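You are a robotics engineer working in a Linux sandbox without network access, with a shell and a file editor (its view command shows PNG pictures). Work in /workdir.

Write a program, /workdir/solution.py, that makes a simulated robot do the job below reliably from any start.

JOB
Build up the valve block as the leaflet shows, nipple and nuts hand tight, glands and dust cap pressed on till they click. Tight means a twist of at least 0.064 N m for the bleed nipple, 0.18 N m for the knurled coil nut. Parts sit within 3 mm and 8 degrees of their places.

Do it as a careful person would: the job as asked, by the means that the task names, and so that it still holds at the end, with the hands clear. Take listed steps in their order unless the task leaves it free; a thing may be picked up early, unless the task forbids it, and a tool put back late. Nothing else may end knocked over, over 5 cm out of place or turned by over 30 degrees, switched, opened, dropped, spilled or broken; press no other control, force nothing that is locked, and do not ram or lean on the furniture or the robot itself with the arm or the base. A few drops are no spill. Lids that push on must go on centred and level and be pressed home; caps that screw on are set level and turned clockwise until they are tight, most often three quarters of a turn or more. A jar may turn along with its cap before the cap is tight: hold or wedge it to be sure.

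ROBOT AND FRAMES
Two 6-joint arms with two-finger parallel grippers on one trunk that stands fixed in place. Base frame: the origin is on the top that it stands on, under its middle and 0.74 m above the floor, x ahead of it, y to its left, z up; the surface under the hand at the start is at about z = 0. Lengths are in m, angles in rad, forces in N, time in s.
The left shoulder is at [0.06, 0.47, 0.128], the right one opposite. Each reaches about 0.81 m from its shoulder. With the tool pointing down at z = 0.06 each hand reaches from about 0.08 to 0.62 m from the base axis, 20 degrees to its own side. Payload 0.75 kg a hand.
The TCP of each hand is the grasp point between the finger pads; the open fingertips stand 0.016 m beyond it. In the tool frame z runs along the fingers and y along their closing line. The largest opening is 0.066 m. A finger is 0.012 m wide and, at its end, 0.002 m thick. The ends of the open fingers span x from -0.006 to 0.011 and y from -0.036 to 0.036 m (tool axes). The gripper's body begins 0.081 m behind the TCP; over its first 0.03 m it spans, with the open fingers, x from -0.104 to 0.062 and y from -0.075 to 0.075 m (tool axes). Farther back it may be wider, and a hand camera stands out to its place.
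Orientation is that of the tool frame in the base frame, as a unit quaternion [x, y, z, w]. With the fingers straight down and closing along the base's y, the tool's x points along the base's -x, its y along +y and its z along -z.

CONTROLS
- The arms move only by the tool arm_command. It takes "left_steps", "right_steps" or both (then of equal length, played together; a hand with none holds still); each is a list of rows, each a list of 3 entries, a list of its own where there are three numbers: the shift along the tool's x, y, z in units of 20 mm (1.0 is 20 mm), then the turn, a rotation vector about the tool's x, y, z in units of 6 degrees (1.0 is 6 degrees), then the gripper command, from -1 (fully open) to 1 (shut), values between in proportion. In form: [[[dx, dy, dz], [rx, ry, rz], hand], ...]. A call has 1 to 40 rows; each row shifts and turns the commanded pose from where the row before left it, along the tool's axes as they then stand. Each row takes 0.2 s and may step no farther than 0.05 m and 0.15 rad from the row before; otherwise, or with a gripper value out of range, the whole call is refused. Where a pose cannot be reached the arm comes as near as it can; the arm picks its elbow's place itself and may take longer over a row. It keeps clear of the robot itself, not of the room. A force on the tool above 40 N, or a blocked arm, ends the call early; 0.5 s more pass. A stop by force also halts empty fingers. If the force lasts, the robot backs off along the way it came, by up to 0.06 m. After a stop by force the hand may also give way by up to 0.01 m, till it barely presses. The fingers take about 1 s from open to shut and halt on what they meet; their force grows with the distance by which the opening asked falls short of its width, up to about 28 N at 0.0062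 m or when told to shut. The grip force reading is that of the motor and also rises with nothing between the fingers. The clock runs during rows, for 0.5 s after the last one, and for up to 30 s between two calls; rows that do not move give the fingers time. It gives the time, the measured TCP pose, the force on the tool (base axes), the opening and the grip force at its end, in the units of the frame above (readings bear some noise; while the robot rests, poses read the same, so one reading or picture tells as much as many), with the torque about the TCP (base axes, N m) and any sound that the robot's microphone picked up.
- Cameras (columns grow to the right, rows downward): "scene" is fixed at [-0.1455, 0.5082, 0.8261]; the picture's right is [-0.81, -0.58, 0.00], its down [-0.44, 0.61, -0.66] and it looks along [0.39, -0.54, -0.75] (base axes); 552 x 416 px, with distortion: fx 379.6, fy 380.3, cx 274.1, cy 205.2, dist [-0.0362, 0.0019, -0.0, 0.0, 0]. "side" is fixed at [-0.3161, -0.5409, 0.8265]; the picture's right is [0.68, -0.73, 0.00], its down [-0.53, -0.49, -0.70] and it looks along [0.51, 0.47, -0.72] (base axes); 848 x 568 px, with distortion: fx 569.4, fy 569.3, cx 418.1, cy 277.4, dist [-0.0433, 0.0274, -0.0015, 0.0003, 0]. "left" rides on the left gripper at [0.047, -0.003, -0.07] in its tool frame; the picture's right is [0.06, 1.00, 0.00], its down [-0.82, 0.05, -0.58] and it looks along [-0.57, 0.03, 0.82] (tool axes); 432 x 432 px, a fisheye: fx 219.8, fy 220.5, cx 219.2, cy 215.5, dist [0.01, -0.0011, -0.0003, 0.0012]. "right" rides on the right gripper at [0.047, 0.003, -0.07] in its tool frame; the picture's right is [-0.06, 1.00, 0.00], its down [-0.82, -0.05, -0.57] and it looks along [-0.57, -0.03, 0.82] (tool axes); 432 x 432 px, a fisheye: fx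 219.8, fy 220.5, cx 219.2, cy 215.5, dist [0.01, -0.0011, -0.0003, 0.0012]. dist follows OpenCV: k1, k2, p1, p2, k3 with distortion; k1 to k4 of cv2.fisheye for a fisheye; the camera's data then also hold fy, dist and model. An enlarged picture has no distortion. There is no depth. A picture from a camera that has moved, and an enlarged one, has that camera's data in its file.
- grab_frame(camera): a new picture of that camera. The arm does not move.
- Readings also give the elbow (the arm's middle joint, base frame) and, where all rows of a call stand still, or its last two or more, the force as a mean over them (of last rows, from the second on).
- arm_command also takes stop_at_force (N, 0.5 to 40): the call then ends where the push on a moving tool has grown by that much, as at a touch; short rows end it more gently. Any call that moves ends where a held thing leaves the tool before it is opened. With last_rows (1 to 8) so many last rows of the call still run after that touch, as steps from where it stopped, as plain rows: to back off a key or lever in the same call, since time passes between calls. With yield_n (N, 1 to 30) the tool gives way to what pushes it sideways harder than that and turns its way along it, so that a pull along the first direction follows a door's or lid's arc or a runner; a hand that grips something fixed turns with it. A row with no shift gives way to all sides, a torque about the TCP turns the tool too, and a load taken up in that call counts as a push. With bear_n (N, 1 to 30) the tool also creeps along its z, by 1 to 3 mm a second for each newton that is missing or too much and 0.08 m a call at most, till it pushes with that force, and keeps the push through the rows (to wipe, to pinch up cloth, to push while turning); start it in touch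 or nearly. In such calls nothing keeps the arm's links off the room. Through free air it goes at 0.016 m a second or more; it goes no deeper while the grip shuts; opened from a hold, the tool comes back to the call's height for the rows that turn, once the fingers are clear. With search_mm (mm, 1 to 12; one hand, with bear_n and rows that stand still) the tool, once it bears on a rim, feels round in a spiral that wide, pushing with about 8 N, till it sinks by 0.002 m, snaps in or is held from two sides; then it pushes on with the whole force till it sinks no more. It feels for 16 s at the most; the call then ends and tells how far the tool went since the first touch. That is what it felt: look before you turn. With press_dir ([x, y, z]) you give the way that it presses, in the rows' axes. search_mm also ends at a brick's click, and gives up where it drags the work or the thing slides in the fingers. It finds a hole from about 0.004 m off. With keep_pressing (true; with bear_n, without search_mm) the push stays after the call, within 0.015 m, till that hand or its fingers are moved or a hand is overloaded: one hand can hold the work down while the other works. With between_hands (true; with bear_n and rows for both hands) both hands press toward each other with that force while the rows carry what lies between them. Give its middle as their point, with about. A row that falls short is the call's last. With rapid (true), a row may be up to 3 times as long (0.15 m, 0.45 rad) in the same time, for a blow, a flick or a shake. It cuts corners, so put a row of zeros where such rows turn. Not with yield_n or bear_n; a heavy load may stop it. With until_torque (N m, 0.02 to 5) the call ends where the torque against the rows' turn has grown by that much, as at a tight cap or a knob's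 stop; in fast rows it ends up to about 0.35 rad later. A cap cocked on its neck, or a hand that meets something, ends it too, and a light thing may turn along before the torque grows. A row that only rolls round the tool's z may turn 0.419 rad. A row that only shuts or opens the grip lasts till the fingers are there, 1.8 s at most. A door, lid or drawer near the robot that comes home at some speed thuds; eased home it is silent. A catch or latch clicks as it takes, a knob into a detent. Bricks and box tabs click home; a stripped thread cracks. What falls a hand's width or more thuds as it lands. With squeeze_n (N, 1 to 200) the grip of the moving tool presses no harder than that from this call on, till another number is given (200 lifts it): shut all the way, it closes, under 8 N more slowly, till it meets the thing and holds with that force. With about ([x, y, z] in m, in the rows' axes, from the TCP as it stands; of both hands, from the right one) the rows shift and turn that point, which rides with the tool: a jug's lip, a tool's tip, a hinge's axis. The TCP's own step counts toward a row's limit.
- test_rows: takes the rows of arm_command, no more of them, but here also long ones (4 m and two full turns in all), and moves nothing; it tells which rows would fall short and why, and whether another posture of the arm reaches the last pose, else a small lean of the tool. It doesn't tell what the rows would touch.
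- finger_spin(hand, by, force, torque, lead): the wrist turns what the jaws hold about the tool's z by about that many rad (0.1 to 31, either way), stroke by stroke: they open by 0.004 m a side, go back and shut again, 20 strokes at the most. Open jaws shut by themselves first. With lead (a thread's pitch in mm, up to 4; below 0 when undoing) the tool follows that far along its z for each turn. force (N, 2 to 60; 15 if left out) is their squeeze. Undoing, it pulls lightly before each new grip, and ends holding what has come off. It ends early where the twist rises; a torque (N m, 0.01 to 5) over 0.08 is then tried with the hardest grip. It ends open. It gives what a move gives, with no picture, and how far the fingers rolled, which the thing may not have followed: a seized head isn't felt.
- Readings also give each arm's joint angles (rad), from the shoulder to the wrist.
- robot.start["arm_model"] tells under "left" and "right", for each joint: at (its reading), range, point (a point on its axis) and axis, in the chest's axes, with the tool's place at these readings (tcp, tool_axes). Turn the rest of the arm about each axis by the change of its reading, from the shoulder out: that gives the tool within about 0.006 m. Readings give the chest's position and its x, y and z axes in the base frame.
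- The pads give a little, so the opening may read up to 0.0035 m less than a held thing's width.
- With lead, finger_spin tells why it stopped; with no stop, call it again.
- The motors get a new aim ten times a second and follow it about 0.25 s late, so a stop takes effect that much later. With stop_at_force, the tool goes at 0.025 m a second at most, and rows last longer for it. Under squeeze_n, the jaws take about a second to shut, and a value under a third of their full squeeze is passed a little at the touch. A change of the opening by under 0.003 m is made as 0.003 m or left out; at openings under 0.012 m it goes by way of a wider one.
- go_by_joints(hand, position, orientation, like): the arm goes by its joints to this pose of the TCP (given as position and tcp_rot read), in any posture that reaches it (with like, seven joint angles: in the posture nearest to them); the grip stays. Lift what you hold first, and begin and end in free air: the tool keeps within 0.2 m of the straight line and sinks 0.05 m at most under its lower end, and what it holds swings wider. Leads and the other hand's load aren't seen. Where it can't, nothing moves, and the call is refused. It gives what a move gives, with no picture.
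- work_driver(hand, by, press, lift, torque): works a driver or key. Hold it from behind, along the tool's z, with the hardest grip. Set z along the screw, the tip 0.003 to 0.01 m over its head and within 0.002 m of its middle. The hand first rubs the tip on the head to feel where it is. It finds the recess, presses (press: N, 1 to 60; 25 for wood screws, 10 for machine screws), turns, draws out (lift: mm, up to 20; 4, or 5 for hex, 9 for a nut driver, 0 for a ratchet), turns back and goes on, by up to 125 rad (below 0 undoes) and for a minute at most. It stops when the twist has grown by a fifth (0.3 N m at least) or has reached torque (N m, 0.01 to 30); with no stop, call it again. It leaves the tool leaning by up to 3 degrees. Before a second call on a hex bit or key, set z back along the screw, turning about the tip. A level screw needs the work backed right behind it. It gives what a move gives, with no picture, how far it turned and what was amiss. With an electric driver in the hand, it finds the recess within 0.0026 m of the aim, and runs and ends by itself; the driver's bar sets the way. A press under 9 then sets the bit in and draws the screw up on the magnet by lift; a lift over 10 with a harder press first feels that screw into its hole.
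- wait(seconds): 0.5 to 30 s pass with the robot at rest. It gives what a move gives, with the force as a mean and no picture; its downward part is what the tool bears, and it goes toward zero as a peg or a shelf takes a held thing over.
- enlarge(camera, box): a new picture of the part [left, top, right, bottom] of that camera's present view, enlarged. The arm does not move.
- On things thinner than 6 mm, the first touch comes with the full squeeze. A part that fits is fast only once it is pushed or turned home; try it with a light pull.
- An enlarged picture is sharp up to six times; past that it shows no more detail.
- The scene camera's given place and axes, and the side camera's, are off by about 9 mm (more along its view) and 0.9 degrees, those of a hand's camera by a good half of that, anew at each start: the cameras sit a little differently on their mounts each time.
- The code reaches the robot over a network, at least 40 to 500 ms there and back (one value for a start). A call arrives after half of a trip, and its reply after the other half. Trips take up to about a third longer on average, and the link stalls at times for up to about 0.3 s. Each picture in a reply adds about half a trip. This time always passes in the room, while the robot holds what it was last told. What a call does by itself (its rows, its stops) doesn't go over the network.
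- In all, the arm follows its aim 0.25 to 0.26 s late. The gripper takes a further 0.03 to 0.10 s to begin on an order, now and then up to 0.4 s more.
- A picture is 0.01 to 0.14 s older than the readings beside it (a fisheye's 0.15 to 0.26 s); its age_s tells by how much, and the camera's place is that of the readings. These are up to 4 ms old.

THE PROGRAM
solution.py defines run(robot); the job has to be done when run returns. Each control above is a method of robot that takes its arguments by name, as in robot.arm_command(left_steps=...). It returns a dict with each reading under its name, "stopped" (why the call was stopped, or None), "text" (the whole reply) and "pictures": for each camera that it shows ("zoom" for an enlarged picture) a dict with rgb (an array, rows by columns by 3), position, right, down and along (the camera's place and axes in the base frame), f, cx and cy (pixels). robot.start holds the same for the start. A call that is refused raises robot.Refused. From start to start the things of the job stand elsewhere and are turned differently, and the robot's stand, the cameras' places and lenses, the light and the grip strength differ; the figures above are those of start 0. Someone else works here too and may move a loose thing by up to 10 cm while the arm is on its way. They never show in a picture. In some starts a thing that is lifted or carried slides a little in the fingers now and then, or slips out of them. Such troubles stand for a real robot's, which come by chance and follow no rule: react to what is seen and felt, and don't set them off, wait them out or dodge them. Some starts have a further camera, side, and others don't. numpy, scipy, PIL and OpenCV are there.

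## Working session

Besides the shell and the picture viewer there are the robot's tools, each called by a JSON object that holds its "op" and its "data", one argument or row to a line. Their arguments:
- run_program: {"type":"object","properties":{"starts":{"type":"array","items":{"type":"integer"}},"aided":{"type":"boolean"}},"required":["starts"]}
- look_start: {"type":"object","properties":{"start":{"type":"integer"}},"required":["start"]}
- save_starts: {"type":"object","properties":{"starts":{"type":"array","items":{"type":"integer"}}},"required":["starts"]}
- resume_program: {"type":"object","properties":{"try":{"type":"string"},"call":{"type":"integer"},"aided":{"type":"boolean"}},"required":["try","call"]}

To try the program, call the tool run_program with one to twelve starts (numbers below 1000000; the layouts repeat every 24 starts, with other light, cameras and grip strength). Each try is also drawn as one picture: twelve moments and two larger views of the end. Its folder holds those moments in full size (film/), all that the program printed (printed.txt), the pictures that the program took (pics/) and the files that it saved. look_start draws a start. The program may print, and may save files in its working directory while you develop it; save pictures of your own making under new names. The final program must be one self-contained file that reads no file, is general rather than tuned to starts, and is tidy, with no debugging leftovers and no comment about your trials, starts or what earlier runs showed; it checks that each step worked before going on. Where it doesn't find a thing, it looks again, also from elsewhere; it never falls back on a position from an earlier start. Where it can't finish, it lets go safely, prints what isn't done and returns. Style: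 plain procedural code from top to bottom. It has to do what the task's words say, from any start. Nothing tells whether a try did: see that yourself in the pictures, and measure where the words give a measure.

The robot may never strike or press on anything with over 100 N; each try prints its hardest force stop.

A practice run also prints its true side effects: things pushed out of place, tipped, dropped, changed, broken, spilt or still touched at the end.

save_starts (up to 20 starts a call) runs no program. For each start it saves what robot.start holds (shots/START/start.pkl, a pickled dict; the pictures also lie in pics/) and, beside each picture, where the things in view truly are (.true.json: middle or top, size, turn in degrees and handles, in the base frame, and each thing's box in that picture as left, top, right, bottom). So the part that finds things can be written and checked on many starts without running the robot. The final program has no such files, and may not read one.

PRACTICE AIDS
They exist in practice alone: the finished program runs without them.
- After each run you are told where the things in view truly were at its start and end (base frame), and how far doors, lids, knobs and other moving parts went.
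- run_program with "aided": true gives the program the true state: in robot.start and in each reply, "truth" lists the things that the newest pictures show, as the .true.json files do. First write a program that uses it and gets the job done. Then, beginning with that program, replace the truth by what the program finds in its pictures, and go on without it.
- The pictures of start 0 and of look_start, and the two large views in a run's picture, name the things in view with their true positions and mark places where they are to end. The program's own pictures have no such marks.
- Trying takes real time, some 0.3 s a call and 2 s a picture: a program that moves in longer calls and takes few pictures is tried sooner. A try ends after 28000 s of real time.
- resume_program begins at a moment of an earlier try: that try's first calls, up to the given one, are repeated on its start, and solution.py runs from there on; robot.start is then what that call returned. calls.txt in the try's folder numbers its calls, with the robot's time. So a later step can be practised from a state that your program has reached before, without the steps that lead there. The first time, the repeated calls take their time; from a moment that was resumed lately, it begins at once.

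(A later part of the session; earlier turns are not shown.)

```bash
cd /workdir && cat src/c_vision.py src/d_room.py
```

```text
# ---------------------------------------------------------------- pictures

def camera_pose(picture):
    return frame(squared_up([picture['right'], picture['down'], picture['along']]), picture['position'])


def project(picture, points):
    """Gives the pixels of points that are given in the camera's frame."""
    middle = [picture['cx'], picture['cy']]
    if picture.get('model') == 'fisheye':
        off = np.hypot(points[:, 0], points[:, 1]) + 1e-12
        angle = np.arctan2(off, points[:, 2])
        bent = angle * np.polyval([*picture['dist'][3::-1], 1], angle ** 2)
        return points[:, :2] * (bent / off)[:, None] * [picture['f'], picture['fy']] + middle
    return picture['f'] * points[:, :2] / np.maximum(points[:, 2:], 1e-4) + middle


def inside(picture, pixels, border=3):
    size = np.array(picture['rgb'].shape[1::-1])
    return ((pixels > border) & (pixels < size - 1 - border)).all(axis=-1)


def unhidden(picture, pixels):
    """Tells which pixels lie in the picture and beside the fingers."""
    seen = inside(picture, pixels)
    u, v = np.round(pixels[seen]).astype(int).T
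    seen[seen] = picture['fingers'][v, u] == 0
    return seen


def finger_outline(gap):
    """Gives the corners of the finger on the tool's +y side, for jaws that are gap apart."""
    corners = [(9, 0, 16), (-2, 0, 16), (9, 2.5, 16), (-2, 2.5, 16), (14, 2, -10), (14, 14.5, -10),
               (-15, 3, -20), (-15, 18, -20), (18, 5, -45), (18, 28, -45), (-20, 5, -45), (-20, 28, -45)]
    return np.array(corners) * MM + [0, gap / 2, 0]


def photograph(robot, hand, box):
    """Takes an enlarged picture and adds the camera's true pose and a mask of the fingers to it."""
    arm = ARM[hand]
    picture = dict(robot.enlarge(camera=hand, box=[int(round(b)) for b in box])['pictures']['zoom'])
    arm['q'] = backward(hand, camera_pose(picture) @ inverse(arm['mount']), arm['q'])
    picture['q'] = arm['q']
    picture['pose'] = true_tool(hand) @ true_mount(hand)
    picture['soft'] = cv2.GaussianBlur(np.sqrt(picture['rgb'].astype(np.float32)) * 16, (0, 0), 0.9)
    picture['fingers'] = np.zeros(picture['rgb'].shape[:2], np.uint8)
    for side in (1, -1):
        corners = finger_outline(arm['reply'][hand + '_opening']) * [1, side, 1]
        pixels = np.clip(project(picture, apply(inverse(true_mount(hand)), corners)), -9000, 9000)
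        cv2.fillConvexPoly(picture['fingers'], cv2.convexHull(pixels.astype(np.int32)), 1)
    return picture


def photograph_around(robot, hand, points, margin):
    """Takes an enlarged picture that holds these points with a margin round them."""
    local = apply(inverse(true_tool(hand) @ true_mount(hand)), points)
    pixels = project(ARM[hand]['lens'], local)
    low, high = pixels.min(axis=0), pixels.max(axis=0)
    half = (high - low).max() / 2 + margin * ARM[hand]['lens']['f'] / np.linalg.norm(local, axis=1).mean()
    half = np.clip(half, 40, 150)
    middle = np.clip((low + high) / 2, half, np.array(ARM[hand]['lens']['rgb'].shape[1::-1]) - half)
    return photograph(robot, hand, np.r_[middle - half, middle + half])


# An edge model is a function of the eye's place. It gives points on the edges that can be
# seen from there, with the edges' directions, in the thing's own frame.

def circle(x, y, z, radius, count=40):
    angle = np.arange(count) * 2 * np.pi / count
    return (np.c_[x + radius * np.cos(angle), y + radius * np.sin(angle), np.full(count, z)],
            np.c_[-np.sin(angle), np.cos(angle), np.zeros(count)])


UNIT_CIRCLE = circle(0, 0, 0, 1)[0]
CONNECTOR = np.array([(x, y, z) for x in (-7, 7) for y in (18, 28.8) for z in (20, 36)]) * MM


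def segment(start, end, count=8):
    start, end = np.array(start, float), np.array(end, float)
    shares = (np.arange(count) + 0.5) / count
    return start + shares[:, None] * (end - start), np.tile((end - start) / np.linalg.norm(end - start), (count, 1))


def flanks(x, y, low, high, radius, eye, count=8):
    way = eye[:2] - [x, y]
    facing, spread = np.arctan2(way[1], way[0]), np.arccos(min(radius / np.linalg.norm(way), 1))
    return [segment([x + radius * np.cos(a), y + radius * np.sin(a), low],
                    [x + radius * np.cos(a), y + radius * np.sin(a), high], count)
            for a in (facing + spread, facing - spread)]


def hidden(points, eye, posts):
    """Tells which points lie behind upright tubes (x, y, low, high, radius, bore)."""
    behind = np.zeros(len(points), bool)
    way = eye - points
    for x, y, low, high, radius, bore in posts:
        enter, leave = np.sort(np.clip((np.array([[low], [high]]) - points[:, 2]) / (way[:, 2] + 1e-12), 0, 1), axis=0)
        off = points[:, :2] - [x, y]
        nearest = np.clip(-(off * way[:, :2]).sum(1) / ((way[:, :2] ** 2).sum(1) + 1e-12), enter, leave)
        least, first, last = [np.linalg.norm(off + at[:, None] * way[:, :2], axis=1) for at in (nearest, enter, leave)]
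        behind |= (leave > enter + 1e-4) & (least < radius) & (np.maximum(first, last) > bore)
    return behind


def visible(edges, eye, posts):
    points, directions = np.vstack([e[0] for e in edges]), np.vstack([e[1] for e in edges])
    seen = ~hidden(points, eye, posts)
    return points[seen], directions[seen]


def posts_of(kind, foot=(0, 0, 0), grown=-0.00015):
    outline = np.array(KINDS[kind]['outline']) * MM
    bores, heights = np.array(KINDS[kind].get('hole', [(0, 0)])).T * MM
    return [(foot[0], foot[1], foot[2] + a[1], foot[2] + b[1], min(a[0], b[0]) + grown,
             np.interp([a[1], b[1]], heights, bores).max() - grown)
            for a, b in zip(outline, outline[1:]) if b[1] > a[1]]


def key_edges(kind, eye):
    """Gives the edges that show how a part is turned: the nipple's hexagon, the coil's connector and label."""
    if kind == 'coil':
        label = [rot_z(side * LABEL) @ np.array([(0, 0), (-19.1, -19.1), (9, 31)]) * MM for side in (-1, 1)]
        middle = CONNECTOR.mean(axis=0)
        box = [(a, b) for i, a in enumerate(CONNECTOR) for b in CONNECTOR[:i] if (a != b).sum() == 1
               and max(a[1], b[1]) > middle[1] and ((eye - a) * (a - middle) > 0)[a == b].any()]
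        return [segment(a, b) for a, b in [*box, *[ends.T for ends in label]]]
    edges = []
    if kind == 'nipple':
        for facing in np.arange(6) * np.pi / 3:
            turn = rot_z(facing) * MM
            edges.append(segment(turn @ [7, -4, 20], turn @ [7, 4, 20], 6))
            edges.append(segment(turn @ [6.1, -3.5, 21], turn @ [6.1, 3.5, 21], 4))
            if (turn.T @ eye)[0] > 0.01 * MM:
                edges.append(segment(turn @ [7, -4, 9], turn @ [7, 4, 9], 6))
                edges += [segment(turn @ [7, y, 9], turn @ [7, y, 20], 4) for y in (-4.04, 4.04)]
    return edges


def part_model(kind, sunk=-1.0, keyed=True):
    """Gives the edge model of a part that is hidden up to sunk over its foot."""
    outline = [c for c in KINDS[kind]['outline'] if kind != 'nipple' or not 6 < c[0] < 8]
    outline, rings = np.array(outline) * MM, np.array(KINDS[kind].get('hole', []) + KINDS[kind].get('rings', [])) * MM

    def model(eye):
        edges = [circle(0, 0, z, radius, 24 + int(radius / 0.0008)) for radius, z in [*outline, *rings]]
        for a, b in zip(outline, outline[1:]):
            if a[0] == b[0] and b[1] - a[1] > 0.003:
                edges += flanks(0, 0, a[1], b[1], a[0], eye, 3 + int((b[1] - a[1]) / 0.003))
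        points, directions = visible(edges + (key_edges(kind, eye) if keyed else []), eye, posts_of(kind))
        return points[points[:, 2] > sunk], directions[points[:, 2] > sunk]
    return model


def block_model(eye):
    """Gives the edges of the block that the parts fitted so far leave in sight."""
    x, y = BLOCK_HALF
    corners = [(-x, -y, BLOCK_TOP), (x, -y, BLOCK_TOP), (x, y, BLOCK_TOP), (-x, y, BLOCK_TOP)]
    edges = [segment(corners[i - 1], corners[i], 40 if i % 2 else 24) for i in range(4)]
    edges += [circle(*bore, BLOCK_TOP, 0.0155) for bore in BORES] + [circle(*PORTS[0], BLOCK_TOP, 0.0056, 20)]
    posts = []
    for tube in TUBES:
        edges += [circle(*tube, TUBE_TOP - 0.0002, 0.0055, 24)]
        edges += flanks(*tube, BLOCK_TOP + 0.005, TUBE_TOP - 0.003, 0.008, eye)
        posts.append((*tube, BLOCK_TOP, TUBE_TOP - 0.0007, 0.0077, 0))
    for kind, place in WORLD['fitted']:
        posts += posts_of(kind, (*place, KINDS[kind]['seat'] * MM), 0.001)
    return visible(edges, eye, posts)


def edge_normals(picture, pose, points, directions):
    pixels = project(picture, apply(pose, points))
    along = project(picture, apply(pose, points + 1e-4 * directions)) - pixels
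    along /= np.linalg.norm(along, axis=1)[:, None] + 1e-12
    return pixels, np.c_[-along[:, 1], along[:, 0]]


def find_edges(picture, pixels, normals, reach):
    """Looks for an edge within reach across each pixel. Gives where it is and whether there is one."""
    steps = np.arange(-reach - 1, reach + 1.01, 0.5)
    along = np.c_[-normals[:, 1], normals[:, 0]]
    profile = 0
    for aside in (-1.5, 0, 1.5):
        grid = ((pixels + aside * along)[:, None] + steps[None, :, None] * normals[:, None]).astype(np.float32)
        profile = profile + cv2.remap(picture['soft'], grid[..., 0], grid[..., 1], cv2.INTER_LINEAR,
                                      borderMode=cv2.BORDER_REPLICATE) / 3
    steps, slope = steps[1:-1], np.sqrt(((profile[:, 2:] - profile[:, :-2]) ** 2).mean(2))
    peaks = np.zeros_like(slope)
    peaks[:, 1:-1] = slope[:, 1:-1] * ((slope[:, 1:-1] >= slope[:, :-2]) & (slope[:, 1:-1] > slope[:, 2:]))
    liking = np.minimum(peaks, 25) ** 0.7 * np.exp(-0.5 * (steps / (0.6 * reach)) ** 2)
    best, rows = np.clip(liking.argmax(1), 1, len(steps) - 2), np.arange(len(pixels))
    a, b, c = slope[rows, best - 1], slope[rows, best], slope[rows, best + 1]
    offset = steps[best] + 0.25 * np.clip((a - c) / np.minimum(a - 2 * b + c, -1e-6), -1, 1)
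    return pixels + offset[:, None] * normals, peaks[rows, best] > 2.5


def edge_maps(soft, full=8.0, spread=3):
    """Gives, for twelve directions across an edge, how clearly such an edge lies near each pixel."""
    across_x, across_y = cv2.Sobel(soft, cv2.CV_32F, 1, 0) / 8, cv2.Sobel(soft, cv2.CV_32F, 0, 1) / 8
    maps = []
    for angle in np.arange(12) * np.pi / 12:
        cos, sin = np.float32(np.cos(angle)), np.float32(np.sin(angle))
        across = np.linalg.norm(across_x * cos + across_y * sin, axis=2)
        along = np.linalg.norm(across_y * cos - across_x * sin, axis=2)
        clear = cv2.dilate(np.clip((across - 2 * along) / full, 0, 1), np.ones((spread, spread)))
        maps.append(cv2.GaussianBlur(clear, (0, 0), 1.2))
    return maps


def edges_of(picture):
    if 'edges' not in picture:
        picture['edges'] = edge_maps(picture['soft'])
    return picture['edges']


def direction_bins(normals):
    return np.round(np.arctan2(normals[:, 1], normals[:, 0]) / np.pi * 12).astype(int) % 12


def best_shift(picture, pose, model, reach):
    """Slides the model's edges over the picture. Gives the shift in pixels at which they match best."""
    pixels, normals = edge_normals(picture, pose, *model(inverse(pose)[:3, 3]))
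    seen = unhidden(picture, pixels)
    maps = [np.pad(m, reach) for m in edges_of(picture)]
    match = np.zeros((2 * reach + 1, 2 * reach + 1), np.float32)
    for (u, v), k in zip(np.round(pixels[seen]).astype(int), direction_bins(normals[seen])):
        match += maps[k][v:v + 2 * reach + 1, u:u + 2 * reach + 1]
    return np.array(np.unravel_index(match.argmax(), match.shape)[::-1]) - reach


def slid(picture, pose, model, reach, ways):
    """Moves a pose (in the camera's frame) along two of its own directions to the best match."""
    for _ in range(2):
        middle = model(inverse(pose)[:3, 3])[0].mean(axis=0)
        pixels = project(picture, apply(pose, np.vstack([middle, middle + np.array(ways) * MM])))
        amounts = np.linalg.solve((pixels[1:] - pixels[0]).T, best_shift(picture, pose, model, reach))
        pose = pose @ upright(amounts @ np.array(ways) * MM)
        reach = min(reach, 12)
    return pose


def fit(picture, pose, model, doubt, reaches=(6, 4, 3, 2, 2), expected=None):
    """Fits a pose (in the camera's frame) to the edges. Gives it and the share of edges that agree.

    doubt tells how far the pose may lie from the expected one, along and about its own axes.
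    """
    expected = pose if expected is None else expected
    prior = np.diag(1 / np.array(doubt) ** 2)
    share = 0.0
    for reach in reaches:
        points, directions = model(inverse(pose)[:3, 3])
        pixels, normals = edge_normals(picture, pose, points, directions)
        seen = unhidden(picture, pixels)
        if seen.sum() < 15:
            return pose, 0.0
        found, there = find_edges(picture, pixels[seen], normals[seen], reach)
        points, normals, found = points[seen][there], normals[seen][there], found[there]
        for narrowing in (1, 1.5, 2, 2.5):
            misses = [((project(picture, apply(nudged(pose, change), points)) - found) * normals).sum(1)
                      for change in np.vstack([np.zeros(6), np.eye(6) * 1e-5])]
            jacobian = (np.array(misses[1:]) - misses[0]).T / 1e-5
            weights = 1 / (1 + (misses[0] / max(0.5, reach * 0.4 / narrowing)) ** 2) ** 2
            away = inverse(expected) @ pose
            pull = jacobian.T @ (weights * misses[0]) + prior @ np.r_[away[:3, 3], rotvec(away[:3, :3])]
            pose = nudged(pose, -np.linalg.solve(jacobian.T @ (jacobian * weights[:, None]) + prior, pull))
        share = (np.abs(misses[0]) < 1.0).sum() / seen.sum()
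    return pose, share


def silhouette(picture, kind, pose):
    """Gives the pixels that a part covers at this pose in the camera's frame."""
    def filled(pieces):
        mask = np.zeros_like(picture['fingers'])
        for points in pieces:
            pixels = np.clip(project(picture, apply(pose, points)) * 16, -99999, 99999).astype(np.int32)
            cv2.fillConvexPoly(mask, cv2.convexHull(pixels), 1, shift=4)
        return mask

    def rims(name):
        return [UNIT_CIRCLE * radius * MM + [0, 0, height * MM] for radius, height in KINDS[kind].get(name, [(0, 0)])]

    body = filled([np.vstack(pair) for pair in zip(rims('outline'), rims('outline')[1:])] + [CONNECTOR] * (kind == 'coil'))
    return body > filled(rims('hole')[:1]) & filled(rims('hole')[-1:])


def least(cost, count, step):
    """Gives the count values near zero at which cost is least."""
    values = np.zeros(count)
    for size in (step, -step / 3):
        simplex = values + np.vstack([np.zeros(count), np.eye(count) * size])
        values = minimize(cost, values, method='Nelder-Mead', options=dict(initial_simplex=simplex, xatol=0.03, fatol=1)).x
    return values


def top_view(picture, layer, height, corner, size, step):
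    """Redraws a layer of the picture as seen from straight above, true for things at this height."""
    x, y = np.meshgrid(corner[0] + np.arange(size[0]) * step, corner[1] + np.arange(size[1]) * step)
    local = apply(inverse(picture['pose']), np.c_[x.ravel(), y.ravel(), np.full(x.size, height)])
    grid = project(picture, local).astype(np.float32).reshape(*x.shape, 2)
    return cv2.remap(layer, grid[..., 0], grid[..., 1], cv2.INTER_LINEAR)


# ---------------------------------------------------------------- keeping clear

MAST = (np.array([0, 0, 0.087]), np.array([-0.163, 0, 0.571]))
CARRY = 0.128       # a thing or fingertip at this height passes over everything on the table


def box_points(xs, ys, zs, step=14):
    grid = np.meshgrid(*[np.linspace(a, b, int((b - a) / step) + 2) for a, b in (xs, ys)], zs)
    return np.stack(grid, axis=-1).reshape(-1, 3) * MM


BODY = np.vstack([box_points((-28, 28), (-75, 75), (-72, -111)), box_points((-106, -42), (-24, 24), (-88, -150)),
                  box_points((42, 63), (-20, 20), (-56, -95)), box_points((-35, 35), (-35, 35), (-150, -210), 30)])


def hand_points(gap):
    corners = finger_outline(gap)
    finger = np.vstack([corners] + [corners[a] + (corners[b] - corners[a]) * share for share in (0.25, 0.5, 0.75)
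                                    for a, b in ((2, 5), (3, 7), (5, 9), (7, 11), (2, 3), (5, 7), (2, 7))])
    return np.vstack([finger, finger * [1, -1, 1], BODY])


def cylinders_of(kind, pose):
    """Gives upright cylinders (x, y, top, radius) that together hold a part at this pose."""
    corners = np.array(KINDS[kind]['outline'] + [(30, 20), (30, 36)] * (kind == 'coil')) * MM
    if abs(pose[2, 2]) < 0.99:
        corners = np.vstack([corners, (corners[1:] + corners[:-1]) / 2])
    middles = apply(pose, corners[:, 1:] * [0, 0, 1])
    return [(x, y, z + radius * np.sin(tilt_of(pose)), radius + MM) for (x, y, z), radius in zip(middles, corners[:, 0])]


def lowest_of(kind, pose):
    radii, heights = np.array(KINDS[kind]['outline']).T * MM
    return (pose[2, 3] + heights * pose[2, 2] - radii * np.sin(tilt_of(pose))).min()


def standing_things(leave_out=(), skip=None):
    """Gives all that stands on the table or the block as cylinders (x, y, top, radius)."""
    things = [(0, 0, 0.045, 0.047), (0, 0, 0.1, 0.036)]
    for hand in HANDS:
        things += [(*ARM[hand]['shoulder'][:2], 0.02, 0.105), (*ARM[hand]['shoulder'][:2], 0.16, 0.055)]
    things += WORLD['racks']
    for part in WORLD['parts']:
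        if part is not skip:
            things += cylinders_of(part['kind'], part['pose'])
    if 'block' in WORLD:
        posts = [(*tube, 0, TUBE_TOP, 0.008, 0) for tube in TUBES]
        for kind, place in WORLD['fitted']:
            posts += posts_of(kind, (*place, size_of(kind, 'seat')), 0.001)
        things += [(*apply(WORLD['block'], [x, y, 0])[:2], high, radius)
                   for x, y, _, high, radius, _ in posts if (x, y) not in leave_out]
    return np.array(things)


def distance_to(points, things):
    near = things[(things[:, 2] > points[:, 2].min() - 0.03)
                  & (np.linalg.norm(things[:, :2] - points[:, :2].mean(axis=0), axis=1) < things[:, 3] + 0.2)]
    low = points[points[:, 2] < 0.19]
    aside = np.hypot(low[:, None, 0] - near[:, 0], low[:, None, 1] - near[:, 1]) - near[:, 3]
    return np.maximum(aside, low[:, None, 2] - near[:, 2]).min(initial=1.0)


def distance_to_block(points):
    x, y, z = apply(inverse(WORLD['block']), points).T
    return min(np.max([abs(x) - BLOCK_HALF[0], abs(y) - BLOCK_HALF[1], z - BLOCK_TOP], axis=0).min(),
               np.max([abs(x) - 0.117, abs(y) - 0.043, z - 0.009], axis=0).min())


def distance_to_leaflet(points):
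    x, y, z = apply(inverse(WORLD['block'] @ WORLD['leaflet']), points).T
    return np.max([0.89 * (0.45 * z - y) - 0.005, abs(x) - 0.22, z - 0.29], axis=0).min()


def clearance(points, things, over_block=False):
    """Gives how near the hand's points come to the things, the mast, the table, the block and the leaflet."""
    body, way = points[-len(BODY):], MAST[1] - MAST[0]
    along = np.clip((points - MAST[0]) @ way / (way @ way), 0, 1)
    rooms = [distance_to(points, things), body[:, 2].min(),
             np.linalg.norm(points - MAST[0] - along[:, None] * way, axis=1).min() - 0.026]
    if 'block' in WORLD:
        rooms += [distance_to_block(body if over_block else points), distance_to_leaflet(points)]
    return min(rooms)


def discomfort(room):
    """Turns a clearance into a cost that is nil from 25 mm on and steep under 5 mm."""
    return max(0, 0.025 - room) / 0.025 + max(0, 0.005 - room) / 0.001


def travel(robot, hand, goal, hanging=0.0, opening=None):
    """Moves up, across and down to goal by the clearest of a few ways. hanging: a load's depth under the tips."""
    arm = ARM[hand]
    if arm['unsure']:
        go(robot, hand, within_reach(hand, shifted(true_tool(hand), [0, 0, 0.02])))
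        fix_aim(robot, hand)
    here, things = true_tool(hand), standing_things()
    points = hand_points(max(arm['reply'][hand + '_opening'], opening or 0))

    def raised(pose):
        return within_reach(hand, shifted(pose, [0, 0, max(0, CARRY + hanging - apply(pose, points)[:, 2].min())]))

    corners = [arm['q'], joints_for(hand, raised(here), arm['q']), joints_for(hand, raised(goal))]
    corners.append(joints_for(hand, goal, corners[2]))
    a, b = true_tool(hand, corners[1]), true_tool(hand, corners[2])
    detours = [[]]
    for x in (0.2, 0.25):
        for y in (0.1, 0.22):
            for share in (0, 0.5, 1):
                place = [x, y * arm['side'], max(a[2, 3], b[2, 3])]
                roll = roll_of(hand, a) + share * (roll_of(hand, b) - roll_of(hand, a))
                detours.append([joints_for(hand, frame(tool_axes(bearing(hand, place) + roll), place))])
    best = None
    for detour in detours:
        stops = [corners[1], *detour, corners[2]]
        across = [q for start, end in zip(stops, stops[1:]) for q in straight(hand, start, end)]
        rooms = [clearance(apply(true_tool(hand, q), points), things) for q in across]
        shortfall = min(0.008, rooms[0], rooms[-1]) - min(rooms)
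        if best is None or shortfall < best[0]:
            best = shortfall, across
        if shortfall < 0.002:
            break
    way = straight(hand, corners[0], corners[1], 0.015) if np.abs(corners[1] - corners[0]).max() > 0.01 else []
    way += best[1]
    if np.abs(corners[3] - corners[2]).max() > 0.001:
        way += straight(hand, corners[2], corners[3], 0.02)
    follow(robot, hand, way, opening=opening)


def viewpoint(hand, spot, height, aside, liked=None):
    """Gives a clear tool pose whose camera looks down on spot from this height and so far from aside."""
    things, points = standing_things(), hand_points(FULLY_OPEN)
    heading = bearing(hand, spot)
    roll = roll_of(hand, true_tool(hand)) if liked is None else wrap(liked - heading)
    choices = []
    for yaw in heading + np.r_[roll, np.arange(-2.7, 2.71, 0.3)]:
        axes = tool_axes(yaw)
        eye = np.r_[np.asarray(spot)[:2], 0] + rot_z(yaw) @ [-aside, 0, height]
        wanted = frame(axes, eye - axes @ ARM[hand]['mount'][:3, 3])
        pose = within_reach(hand, wanted)
        cramped = reach_left(hand, pose) < 0 or np.linalg.norm(pose[:2, 3] - ARM[hand]['shoulder'][:2]) < 0.15
        cost = discomfort(clearance(apply(pose, points), things)) + 30 * np.linalg.norm(pose[:3, 3] - wanted[:3, 3])
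        choices.append((cost + 0.2 * abs(roll_of(hand, pose) - roll) + 50 * cramped, pose))
    return min(choices, key=lambda choice: choice[0])[1]


def park(robot, hand):
    place = [0.24, 0.41 * ARM[hand]['side'], 0.27]
    roll = np.clip(roll_of(hand, true_tool(hand)), -1, 1)
    travel(robot, hand, frame(tool_axes(bearing(hand, place) + roll), place))


def make_way(robot, hand):
    """Takes the other hand aside before this one works."""
    if WORLD.get('busy') not in (None, hand):
        park(robot, WORLD['busy'])
    WORLD['busy'] = hand
```

```bash
cd /workdir && cat src/e_block.py src/f_parts.py src/f_rest.py
```

```text
# ---------------------------------------------------------------- the block and the calibration

FREE = (0.1, 0.1, 0.1, 1, 1, 1)
LEVEL = [(1, 0, 0), (0, 1, 0)]


def search_block(picture):
    """Looks for the block anywhere in the picture. Gives its pose in the camera's frame and the agreement."""
    step, corner, size, rim = 0.002, (-0.05, -0.25), 250, 60
    view = top_view(picture, picture['soft'], BLOCK_TOP, corner, (size, size), step)
    maps = [np.pad(m, rim) for m in edge_maps(view, 12.0, 4)]
    points, directions = block_model(np.array([0, 0, 1.0]))
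    flat = points[:, 2] < BLOCK_TOP + MM
    guesses = []
    for yaw in np.radians(np.arange(0, 360, 4)):
        cells = np.round((points[flat] @ rot_z(yaw).T)[:, :2] / step).astype(int) + rim
        bins = direction_bins(directions[flat] @ rot_z(yaw + np.pi / 2).T)
        match = sum(maps[k][v:v + size, u:u + size] for (u, v), k in zip(cells, bins))
        v, u = np.unravel_index(match.argmax(), match.shape)
        guesses.append((match.max(), upright([corner[0] + u * step, corner[1] + v * step, 0], yaw)))
    guesses.sort(key=lambda guess: -guess[0])
    fits = [fit(picture, inverse(picture['pose']) @ pose, block_model, FREE, (12, 10, 8, 6, 4, 3, 2, 2))
            for _, pose in guesses[:8]]
    return max(fits, key=lambda result: result[1])


def calibrate():
    """Finds the block's pose, the joints' offsets and the cameras' seats that explain all views of the block."""
    doubt = np.r_[1, 1, 10, ([0.03, 0.01, 0.01, 0.06, 0.03, 0.04] + [0.006] * 3 + [0.008] * 3) * 2]
    middle = upright([0, 0, 0.06])

    def misfit(values):
        WORLD['block'] = upright([values[0], values[1], 0], values[2])
        ARM['left']['error'], ARM['right']['error'] = values[3:15], values[15:]
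        gaps = [pose_gap(true_tool(hand, q) @ true_mount(hand) @ seen @ middle, WORLD['block'] @ middle)
                for hand, q, seen in WORLD['views']]
        gaps = np.array(gaps) / ([0.0003] * 3 + [0.0025] * 3)
        return np.r_[values / doubt, gaps.ravel()]

    values = np.r_[WORLD['block'][:2, 3], yaw_of(WORLD['block']), ARM['left']['error'], ARM['right']['error']]
    for _ in range(3):
        now = misfit(values)
        jacobian = np.array([misfit(values + change) - now for change in np.eye(27) * 1e-6]).T / 1e-6
        values = values - np.linalg.lstsq(jacobian, now, rcond=None)[0]
    return np.abs(misfit(values)[27:]).reshape(-1, 6).max(axis=1)


def view_block(robot, hand, anywhere):
    """Photographs the block and calibrates anew. Tells whether the block was seen."""
    if anywhere:
        picture = photograph(robot, hand, [65, 0, 365, 300])
        seen, share = search_block(picture)
    else:
        corners = [(x * BLOCK_HALF[0], y * BLOCK_HALF[1], BLOCK_TOP) for x in (-1, 1) for y in (-1, 1)]
        picture = photograph_around(robot, hand, apply(WORLD['block'], corners), 0.015)
        seen = slid(picture, inverse(picture['pose']) @ WORLD['block'], block_model, 50, LEVEL)
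        seen, share = fit(picture, seen, block_model, FREE, (10, 8, 6, 4, 3, 2, 2))
    if share < 0.65:
        return False
    if not WORLD['views']:
        WORLD['block'] = picture['pose'] @ seen
    WORLD['views'].append((hand, picture['q'], seen))
    misfits = calibrate()
    if misfits.max() > 6 and len(misfits) > 2:
        del WORLD['views'][misfits.argmax()]
        calibrate()
    return True


def calibrate_hand(robot, hand):
    make_way(robot, hand)
    side = ARM[hand]['side']
    for x, y in ((0.2, 0.05), (0.25, 0.08), (0.17, 0.1), (0.3, 0.1), (0.22, 0.15)):
        travel(robot, hand, frame(tool_axes(0), [x, y * side, 0.23]))
        if view_block(robot, hand, True):
            break
    else:
        raise Trouble('the valve block was not found')
    middle = apply(WORLD['block'], [0, 0, 0.06])
    heading = bearing(hand, middle)
    things, points = standing_things(), hand_points(FULLY_OPEN)
    for roll, inward, sideways in ((2.4, 0.15, 0), (1.6, 0.55, 0), (0.8, 0.25, 0.4), (0, 0.05, 0), (-0.5, 0.5, 0),
                                   (-1.2, 0.2, -0.3), (-2.3, 0.2, 0.1), (-1.5, 0.45, 0.3), (0.3, 0.3, -0.3)):
        lean = rot(rot_z(heading) @ [sideways * -side, -inward, 0])
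        for outward in np.arange(0, 0.08, 0.01):
            axes = lean @ tool_axes(heading + roll * side)
            pose = within_reach(hand, frame(axes, middle + axes @ [-0.02, 0, -0.115] + [outward, 0, outward / 3]))
            if clearance(apply(pose, points), things) > 0.025:
                travel(robot, hand, pose)
                view_block(robot, hand, False)
                break
    if sum(view[0] == hand for view in WORLD['views']) < 5:
        raise Trouble('the %s camera could not be calibrated on the block' % hand)


# ---------------------------------------------------------------- finding the parts

STANDING = (0.02, 0.02, 0.002, 0.003, 0.003, 0.15)
RACK_TOP = 0.0305
TABLE = (np.array([-0.13, -0.48]), (400, 640))      # the corner and the size in cells of the area that is searched
CELL = 0.0015

# The face that shows from above: its inner and outer radius and its height in mm, its colour and
# the least match that counts. The parts that are easiest to tell come first.
FACES = {'gland': (6.4, 18.5, 17, 'red', 0.55), 'seal': (9.2, 13.5, 5, 'green', 0.5),
         'coil': (9, 18.3, 40, 'black', 0.5), 'cap': (0, 6.8, 13, 'orange', 0.4),
         'nut': (0, 12.3, 22, 'brass', 0.72), 'piston': (6, 14.3, 18, 'brass', 0.5),
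         'plunger': (0, 4.6, 46, 'steel', 0.5), 'nipple': (3.5, 7.2, 21, 'brass', 0.3)}


def extent(kind, pose):
    radius, height = np.max(KINDS[kind]['outline'], axis=0) * MM
    radius = 0.03 if kind == 'coil' else radius
    return apply(pose, np.vstack([circle(0, 0, z, radius, 12)[0] for z in (0, height)]))


def edge_match(picture, pose, edges):
    """Gives how clearly the picture shows these edges of a thing at this pose in the camera's frame."""
    pixels, normals = edge_normals(picture, pose, *edges)
    there = unhidden(picture, pixels)
    maps = edges_of(picture)
    return sum(maps[k][v, u] for (u, v), k in zip(np.round(pixels[there]).astype(int), direction_bins(normals[there])))


def turn_match(picture, kind, seen):
    """Gives how well a nipple's hexagon, or a coil's connector and label, match at this pose in the camera's frame."""
    eye = inverse(seen)[:3, 3]
    edges = visible(key_edges(kind, eye), eye, posts_of(kind))
    if kind == 'nipple':
        return edge_match(picture, seen, edges)
    wall = np.vstack([circle(0, 0, z, 0.019, 72)[0] for z in (0.012, 0.02, 0.028)])
    wall = wall[(wall[:, :2] @ eye[:2] > 0.019 * 0.028)]
    label = wall[wall[:, 1] < -0.019 * np.cos(LABEL)]
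    yellow = share_of(picture, 'yellow', apply(picture['pose'] @ seen, label))
    grey = share_of(picture, 'grey', apply(picture['pose'] @ seen, circle(0, 0.024, 0.036, 0.003, 8)[0]))
    return edge_match(picture, seen, edges) / max(24, len(edges[0])) ** 0.5 / 5 * (0.4 + 0.6 * grey) + 2 * (yellow - 0.3) * len(label) / (len(wall) + 20)


def best_turn(picture, kind, seen, trust=0.0):
    """Turns a nipple or a coil about its axis to where it matches best. trust favours the given turn."""
    turns = np.radians(np.arange(-30, 30, 2) if kind == 'nipple' else np.arange(0, 360, 1.5))
    matches = [turn_match(picture, kind, seen @ upright([0, 0, 0], turn)) for turn in turns]
    return seen @ upright([0, 0, 0], turns[np.argmax(matches + trust * np.exp(-(wrap(turns) / 0.2) ** 2))])


def sunk_of(kind, pose):
    """Gives how far a part is hidden in its rack."""
    racked = kind in ('plunger', 'nipple') and tilt_of(pose) < 0.1 and abs(pose[2, 3] - size_of(kind, 'rest')) < 0.004
    return RACK_TOP - MM - pose[2, 3] if racked else -1.0


def measure(picture, kind, foot, yaw, reach):
    """Fits a standing part near foot. Gives its pose and the share of its edges that agree."""
    sunk = sunk_of(kind, upright(foot))
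    seen = inverse(picture['pose']) @ upright(foot, yaw)
    seen = slid(picture, seen, part_model(kind, sunk, False), reach, LEVEL)
    seen, share = fit(picture, seen, part_model(kind, sunk, False), STANDING, (5, 3, 2, 2))
    if kind in ('nipple', 'coil'):
        seen = slid(picture, best_turn(picture, kind, seen), part_model(kind, sunk), 12, LEVEL)
        seen, share = fit(picture, seen, part_model(kind, sunk), STANDING, (4, 3, 2, 2))
    return picture['pose'] @ seen, share


def colours_of(picture):
    """Sorts the pixels by the colours that occur on the table."""
    if 'colours' not in picture:
        hue, depth, light = cv2.split(cv2.cvtColor(cv2.GaussianBlur(picture['rgb'], (0, 0), 0.7), cv2.COLOR_RGB2HSV))
        blue = (hue > 95) & (hue < 120) & (depth > 45)
        usual_depth, usual_light = (np.median(layer[blue]) if blue.any() else 70 for layer in (depth, light))
        dull = np.where((hue > 85) & (hue < 135), depth < 0.6 * usual_depth, depth < 60)
        picture['colours'] = dict(
            dull=dull, bare=blue & ~dull & (light > 0.6 * usual_light),
            blue=blue, red=((hue < 8) | (hue > 172)) & (depth > 70), green=(hue > 50) & (hue < 88) & (depth > 70),
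            orange=(hue > 7) & (hue < 16) & (depth > 150), black=(light < 120) & (depth < 60) | (light < 35),
            brass=(hue > 14) & (hue < 40) & (depth > 40) | (light > 235) & (depth < 50),
            steel=(depth < 50) & (light > 80), grey=depth < 55, yellow=(hue > 14) & (hue < 42) & (depth > 80),
            wood=(hue > 10) & (hue < 24) & (depth > 70))
    return picture['colours']


def face_match(picture, kind, foot_height):
    """Gives for each cell of the table how well the picture shows the top face of such a part there."""
    inner, outer, height = np.array(FACES[kind][:3]) * MM
    where = (foot_height + height, TABLE[0], TABLE[1], CELL)
    layers = np.dstack([colours_of(picture)[FACES[kind][3]], picture['fingers'] == 0]).astype(np.float32)
    colour, seen = cv2.split(top_view(picture, layers, *where))
    view = top_view(picture, picture['soft'], *where)
    slope = (cv2.Sobel(view, cv2.CV_32F, 1, 0) + 1j * cv2.Sobel(view, cv2.CV_32F, 0, 1)) / 8
    edges = (slope ** 2).sum(axis=2) / ((np.abs(slope) ** 2).sum(axis=2) + 60)
    x, y = np.meshgrid(*[np.arange(-15, 16) * CELL] * 2)
    radius, across = np.hypot(x, y), np.exp(2j * np.arctan2(y, x))
    face = (radius >= inner) & (radius <= outer)
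    rims = sum(np.exp(-((radius - rim) / CELL) ** 2) for rim in (inner, outer) if rim)
    rims = rims / rims.sum() * across
    roundness = cv2.filter2D(edges.real, -1, rims.real) + cv2.filter2D(edges.imag, -1, rims.imag)
    seen = cv2.filter2D(seen, -1, face / face.sum()) > 0.95
    return np.where(seen, np.maximum(roundness, 0) * cv2.filter2D(colour, -1, face / face.sum()), -1)


def share_of(picture, colour, points):
    """Gives the share of these points that show in this colour."""
    pixels = project(picture, apply(inverse(picture['pose']), points.reshape(-1, 3)))
    u, v = np.round(pixels[unhidden(picture, pixels)]).astype(int).T
    return colours_of(picture)[colour][v, u].sum() / max(len(u), 1)


def open_table(place):
    """Tells whether a place lies beside the block and the leaflet."""
    local = apply(inverse(WORLD['block']), place)
    x, y, _ = apply(inverse(WORLD['leaflet']), local)
    return (abs(local[0]) > 0.119 or abs(local[1]) > 0.052) and (abs(x) > 0.21 or y < 0)


def missing_of(kind):
    """Gives how many parts of this kind are neither fitted nor known to lie somewhere."""
    kinds = [part['kind'] for part in WORLD['parts']] + [fitted for fitted, _ in WORLD['fitted']]
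    return len(KINDS[kind]['places']) - kinds.count(kind)


def find_standing(pictures, kind):
    """Adds the standing parts of this kind to the loose parts, the best matches first."""
    rest = size_of(kind, 'rest')
    matches = np.array([face_match(picture, kind, rest) for picture in pictures])
    nearby = np.array([cv2.dilate(match, np.ones((3, 3))) for match in matches])
    second, best = np.sort(nearby, axis=0)[-2:]
    both = (2 * best + np.where(second < 0, 0.6 * best, second)) / 3 + 0.1 * matches.max(axis=0)
    peaks = np.argwhere((both == cv2.dilate(both, np.ones((15, 15)))) & (both > FACES[kind][4]))
    for v, u in sorted(peaks, key=lambda peak: -both[tuple(peak)]):
        foot = np.r_[TABLE[0] + np.array([u, v]) * CELL, rest]
        clearest = [pictures[i] for i in np.argsort(-nearby[:, v, u])[:2]]
        taken = any(np.linalg.norm(foot[:2] - part['pose'][:2, 3]) < 0.02 for part in WORLD['parts'])
        racked = max(share_of(picture, 'wood', circle(*foot[:2], RACK_TOP, 0.017)[0]) for picture in clearest) > 0.45
        if not missing_of(kind) or taken or not open_table(foot) or rest and not racked:
            continue
        pose, share = max((measure(picture, kind, foot, 0.0, 4) for picture in clearest), key=lambda result: result[1])
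        note('candidate', kind=kind, foot=foot, match=both[v, u], share=share)
        if share > 0.35:
            WORLD['parts'].append(dict(kind=kind, pose=upright([*pose[:2, 3], rest], yaw_of(pose)), ground=0.0))
            if rest:
                WORLD['racks'].append((*pose[:2, 3], RACK_TOP, 0.036))


def find_leaflet(pictures):
    """Finds the leaflet's lower edge: a long strip behind the block in which no picture shows the table."""
    corner, size, step = np.array([-0.35, -0.6]), (250, 300), 0.004
    layers = [np.dstack([p['fingers'] == 0, colours_of(p)['blue'] & (p['fingers'] == 0)]) for p in pictures]
    seen, bare = cv2.split(np.max([top_view(picture, layer.astype(np.float32), 0, corner, size, step)
                                   for picture, layer in zip(pictures, layers)], axis=0))
    cells = np.stack(np.meshgrid(np.arange(size[0]), np.arange(size[1]), 0), axis=-1)[:, :, 0] * step + [*corner, 0]
    x, y, _ = np.moveaxis(apply(inverse(WORLD['block']), cells), -1, 0)
    behind = (abs(x) < 0.2) & (y > 0.1) & (y < 0.35)
    guesses = []
    for yaw in yaw_of(WORLD['block']) + np.radians(np.arange(-36, 37, 2)):
        x, y, _ = np.moveaxis((cells[:121, :121] - cells[60, 60]) @ rot_z(yaw), -1, 0)
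        paper = (abs(x) < 0.21) & (y > 0) & (y < 0.03)
        rim = (abs(x) < 0.23) & (y > -0.02) & (y < 0.03) & ~paper
        match = cv2.filter2D(seen - 2 * bare, -1, paper / paper.sum() - rim / rim.sum()) * behind
        guesses.append((match.max(), upright(cells[np.unravel_index(match.argmax(), match.shape)], yaw)))
    match, pose = max(guesses, key=lambda guess: guess[0])
    note('leaflet', match=match, pose=inverse(WORLD['block']) @ pose)
    if match > 1:
        WORLD['leaflet'] = inverse(WORLD['block']) @ pose


# ---------------------------------------------------------------- parts that have fallen

# The colours that a part shows if not just that of its face, and the tilts in degrees at which it may rest.
SHOWS = {'piston': ('yellow', 'dull'), 'coil': ('yellow', 'dull'), 'plunger': ('dull',), 'nipple': ('yellow',), 'nut': ('yellow',)}
TILTS = {'piston': (0, 90, 105, 180), 'gland': (0, 30, 60, 90, 145, 180), 'seal': (0, 30)}
GROUNDS = (0.0, RACK_TOP, BLOCK_TOP)


def middle_of(kind, pose):
    return apply(pose, [0, 0, height_of(kind) / 2])


def lying(kind, axes, spot, ground):
    """Gives the pose in which a part with these axes rests on the ground with its middle over spot."""
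    pose = frame(axes, [0, 0, 0])
    return frame(axes, np.r_[spot[:2] - middle_of(kind, pose)[:2], ground - lowest_of(kind, pose)])


def snapped(kind, pose, ground):
    """Gives the pose in which a part rests on the ground if this one is nearly that, else this one."""
    changes = np.radians(TILTS.get(kind, (0, 90, 180))) - tilt_of(pose)
    change, hinge = min(changes, key=abs), np.cross([0, 0, 1], pose[:3, 2])
    if abs(change) > (0.25 if change == changes[0] else 0.12) or abs(lowest_of(kind, pose) - ground) > 0.006:
        return pose
    return lying(kind, rot(hinge * change / (np.linalg.norm(hinge) + 1e-9)) @ pose[:3, :3], middle_of(kind, pose), ground)


def known_pixels(picture):
    """Gives the pixels that the fingers, the standing parts and the fitted parts cover."""
    things = [(part['kind'], part['pose']) for part in WORLD['parts'] if not part.get('fell')]
    things += [(kind, WORLD['block'] @ upright([*place, size_of(kind, 'seat')])) for kind, place in WORLD['fitted']]
    covered = picture['fingers'] > 0
    for kind, pose in things:
        covered |= silhouette(picture, kind, inverse(picture['pose']) @ pose)
    return cv2.dilate(covered.astype(np.uint8), np.ones((7, 7))) > 0


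def likeness(picture, kind):
    """Gives for each pixel whether its colour speaks for this part (1) or shows the table (-1)."""
    colours = colours_of(picture)
    own = np.any([colours[name] for name in SHOWS.get(kind, [FACES[kind][3]])], axis=0)
    return np.select([known_pixels(picture), own, colours['bare']], [0, 1, -1]).astype(np.float32)


def stencil(picture, kind, pose):
    """Gives weights for the pixels that a part covers, and opposite ones for those just round it."""
    covered = silhouette(picture, kind, inverse(picture['pose']) @ pose).astype(np.uint8)
    around = cv2.dilate(covered, np.ones((13, 13))) - covered
    return sum(mask * np.float32(weight / max(cv2.countNonZero(mask), 1)) for mask, weight in ((covered, 0.5), (around, -0.5)))


def best_spot(pictures, layers, kind, pose):
    """Slides a part over its ground to where its outline fits its colours best. Gives the match and the pose."""
    middle, match = middle_of(kind, pose), 0
    for picture, layer in zip(pictures, layers):
        anchor = np.clip(project(picture, apply(inverse(picture['pose']), [middle]))[0], 0, len(layer) - 1).astype(int)
        sums = cv2.filter2D(layer, -1, stencil(picture, kind, pose), anchor=anchor.tolist(), borderType=cv2.BORDER_CONSTANT)
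        match = match + top_view(picture, sums, middle[2], middle[:2] - 25 * MM, (51, 51), MM)
    v, u = np.unravel_index(match.argmax(), match.shape)
    return match.max(), shifted(pose, np.array([u - 25, v - 25, 0]) * MM)


def best_rest(pictures, kind, spot, ground):
    """Finds how a part lies near spot. Gives its pose and how well its colours and its edges match."""
    layers, model = [likeness(picture, kind) for picture in pictures], part_model(kind, keyed=kind == 'coil')
    half = upright([0, 0, height_of(kind) / 2])

    def colours(pose):
        return np.mean([np.vdot(layer, stencil(picture, kind, pose)) for picture, layer in zip(pictures, layers)])

    def edges(pose):
        return np.mean([fit(picture, inverse(picture['pose']) @ pose, model, [0.0006] * 3 + [0.02] * 3, (5, 3, 2))[1]
                        for picture in pictures])

    def keyed(pose):
        turn = np.mean([turn_match(picture, kind, inverse(picture['pose']) @ pose) for picture in pictures]) if kind == 'coil' else 0
        return colours(pose) + 0.15 * turn

    def refined(pose):
        def moved(values):
            return nudged(pose @ half, np.r_[values[:3] * MM, values[3:] * 0.06, 0]) @ inverse(half)
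        for _ in range(1 + (kind == 'coil')):
            if kind == 'coil':
                pose = max((pose @ upright([0, 0, 0], turn) for turn in np.radians(np.arange(0, 360, 8))), key=keyed)
            pose = moved(least(lambda values: 10 * values @ values - 1e4 * colours(moved(values)), 5, 1.5))
        return snapped(kind, pose, ground)

    guesses = []
    for tilt in np.radians(TILTS.get(kind, (0, 90, 180))):
        rests = [lying(kind, rot_z(yaw) @ rot([0, tilt, 0]), spot, ground) for yaw in (YAWS if np.sin(tilt) > 0.1 else [0])]
        matches, poses = zip(*[best_spot(pictures, layers, kind, pose) for pose in rests])
        peaks = [i for i in np.argsort(matches)[::-1] if matches[i - 1] <= matches[i] >= matches[(i + 1) % len(matches)]]
        guesses += [poses[i] for i in peaks[:4]]
    if kind == 'coil':
        guesses += [turned(pose, middle_of(kind, pose), np.pi) for pose in guesses if abs(pose[2, 2]) < 0.1]
    results = [(pose, keyed(pose), edges(pose)) for pose in map(refined, guesses)]
    note('rests', kind=kind, results=results)
    return max(results, key=lambda result: result[1] + 0.4 * result[2] + 0.04 * (tilt_of(result[0]) < 0.2))


def stray_colours(pictures, kind):
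    """Gives for each ground and each cell how much of this kind's colours shows there that no known part explains."""
    radius = np.sqrt(size_of(kind, 'width') * max(height_of(kind), 0.015) / np.pi)
    disc = np.float32(np.hypot(*np.meshgrid(*[np.arange(-10, 11) * 2 * CELL] * 2)) < radius)
    layers = [np.maximum(likeness(picture, kind), 0) for picture in pictures]
    layers = [np.where(known_pixels(picture), cv2.morphologyEx(layer, cv2.MORPH_CLOSE, np.ones((27, 27))), layer)
              for picture, layer in zip(pictures, layers)]
    maps = []
    for ground in GROUNDS:
        views = [top_view(picture, layer, ground + radius / 2, TABLE[0], np.array(TABLE[1]) // 2, 2 * CELL)
                 for picture, layer in zip(pictures, layers)]
        second, best = np.sort([cv2.filter2D(view, -1, disc / disc.sum()) for view in views], axis=0)[-2:]
        maps.append(0.4 * best + 0.6 * second)
    return np.array(maps)


def find_fallen(pictures, kind):
    """Adds a part of this kind to the loose parts where its colours have newly turned up."""
    new = stray_colours(pictures, kind) - [cv2.dilate(layer, np.ones((3, 3))) for layer in WORLD['usual'][kind]]
    peaks = np.argwhere((new == [cv2.dilate(layer, np.ones((9, 9))) for layer in new]) & (new > 0.12))
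    for level, v, u in sorted(peaks, key=lambda peak: -new[tuple(peak)] + 0.05 * (peak[0] == 1)):
        spot = np.r_[TABLE[0] + np.array([u, v]) * 2 * CELL, GROUNDS[level]]
        x, y, _ = np.abs(apply(inverse(WORLD['block']), spot))
        on_block = x < BLOCK_HALF[0] and y < BLOCK_HALF[1]
        on_rack = any(np.linalg.norm(spot[:2] - rack[:2]) < 0.035 for rack in WORLD['racks'])
        taken = [part['pose'][:2, 3] for part in WORLD['parts'] if part['kind'] == kind and part.get('fell')]
        fresh = all(np.linalg.norm(spot[:2] - other) > 0.025 for other in taken + WORLD['decoys'])
        if fresh and (not on_block, on_rack, on_block)[level]:
            note('stray', kind=kind, spot=spot, match=new[level, v, u])
            WORLD['parts'].append(dict(kind=kind, pose=upright(spot), ground=spot[2], fell=True))
            return


def examine(robot, hand, part):
    """Looks from three sides at a part that may have fallen, and notes how it lies."""
    kind, middle = part['kind'], middle_of(part['kind'], part['pose'])
    make_way(robot, hand)
    pictures = []
    for roll in np.copysign(2, roll_of(hand, true_tool(hand))) * np.array([1, 0, -1]):
        travel(robot, hand, viewpoint(hand, middle, 0.213 + part['ground'], 0.075, bearing(hand, middle) + roll), opening=FULLY_OPEN)
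        pictures.append(photograph_around(robot, hand, middle[None], 0.055))
        note('close', kind=kind, picture=pictures[-1], hand=hand, middle=middle, ground=part['ground'])
    fix_aim(robot, hand)
    part['pose'], colours, edges = best_rest(pictures, kind, middle, part['ground'])
    note('rest', kind=kind, pose=part['pose'], colours=colours, edges=edges)
    if colours + edges < 0.55:
        WORLD['decoys'].append(middle[:2])
        raise Trouble('it is not where it seemed to lie')


def survey_pictures(robot, hand, aside):
    """Photographs the table on this hand's side from six places, all moved by aside."""
    make_way(robot, hand)
    side, middle = ARM[hand]['side'], WORLD['block'][0, 3]
    pictures = []
    for y, x in ((0.12, 0.14), (0.12, 0), (0.13, -0.13), (0.27, -0.13), (0.3, -0.03), (0.29, 0.14)):
        spot = [middle + x + aside[0], (y + aside[1]) * side]
        travel(robot, hand, viewpoint(hand, spot, 0.31, 0.03, 0.0), opening=FULLY_OPEN)
        pictures.append(photograph(robot, hand, [100, 0, 340, 240]))
        note('survey', picture=pictures[-1], hand=hand)
    return pictures


def find_all(pictures):
    """Notes anew where the loose parts are. One that has changed its place may also have fallen over."""
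    earlier, WORLD['parts'] = [part['pose'][:3, 3] for part in WORLD['parts'] if not part.get('fell')], []
    for kind in FACES:
        find_standing(pictures, kind)
    if 'usual' not in WORLD:
        WORLD['usual'] = {kind: stray_colours(pictures, kind) for kind in KINDS}
        return
    for part in WORLD['parts']:
        stayed = any(np.linalg.norm(part['pose'][:3, 3] - foot) < 0.008 for foot in earlier)
        part['fell'] = not stayed and not KINDS[part['kind']]['rest']
    for kind in KINDS:
        for _ in range(missing_of(kind)):
            find_fallen(pictures, kind)


def survey(robot, attempt):
    """Looks over the whole table with both hands, from other places at later attempts."""
    aside = 0.05 * min(attempt, 1) * np.array([np.cos(2.4 * attempt), np.sin(2.4 * attempt)])
    hands = sorted(HANDS, key=lambda hand: hand != WORLD['busy'])
    pictures = [picture for hand in hands for picture in survey_pictures(robot, hand, aside)]
    if 'usual' not in WORLD:
        find_leaflet(pictures)
    find_all(pictures)
    note('found', parts=[dict(p) for p in WORLD['parts']])
```

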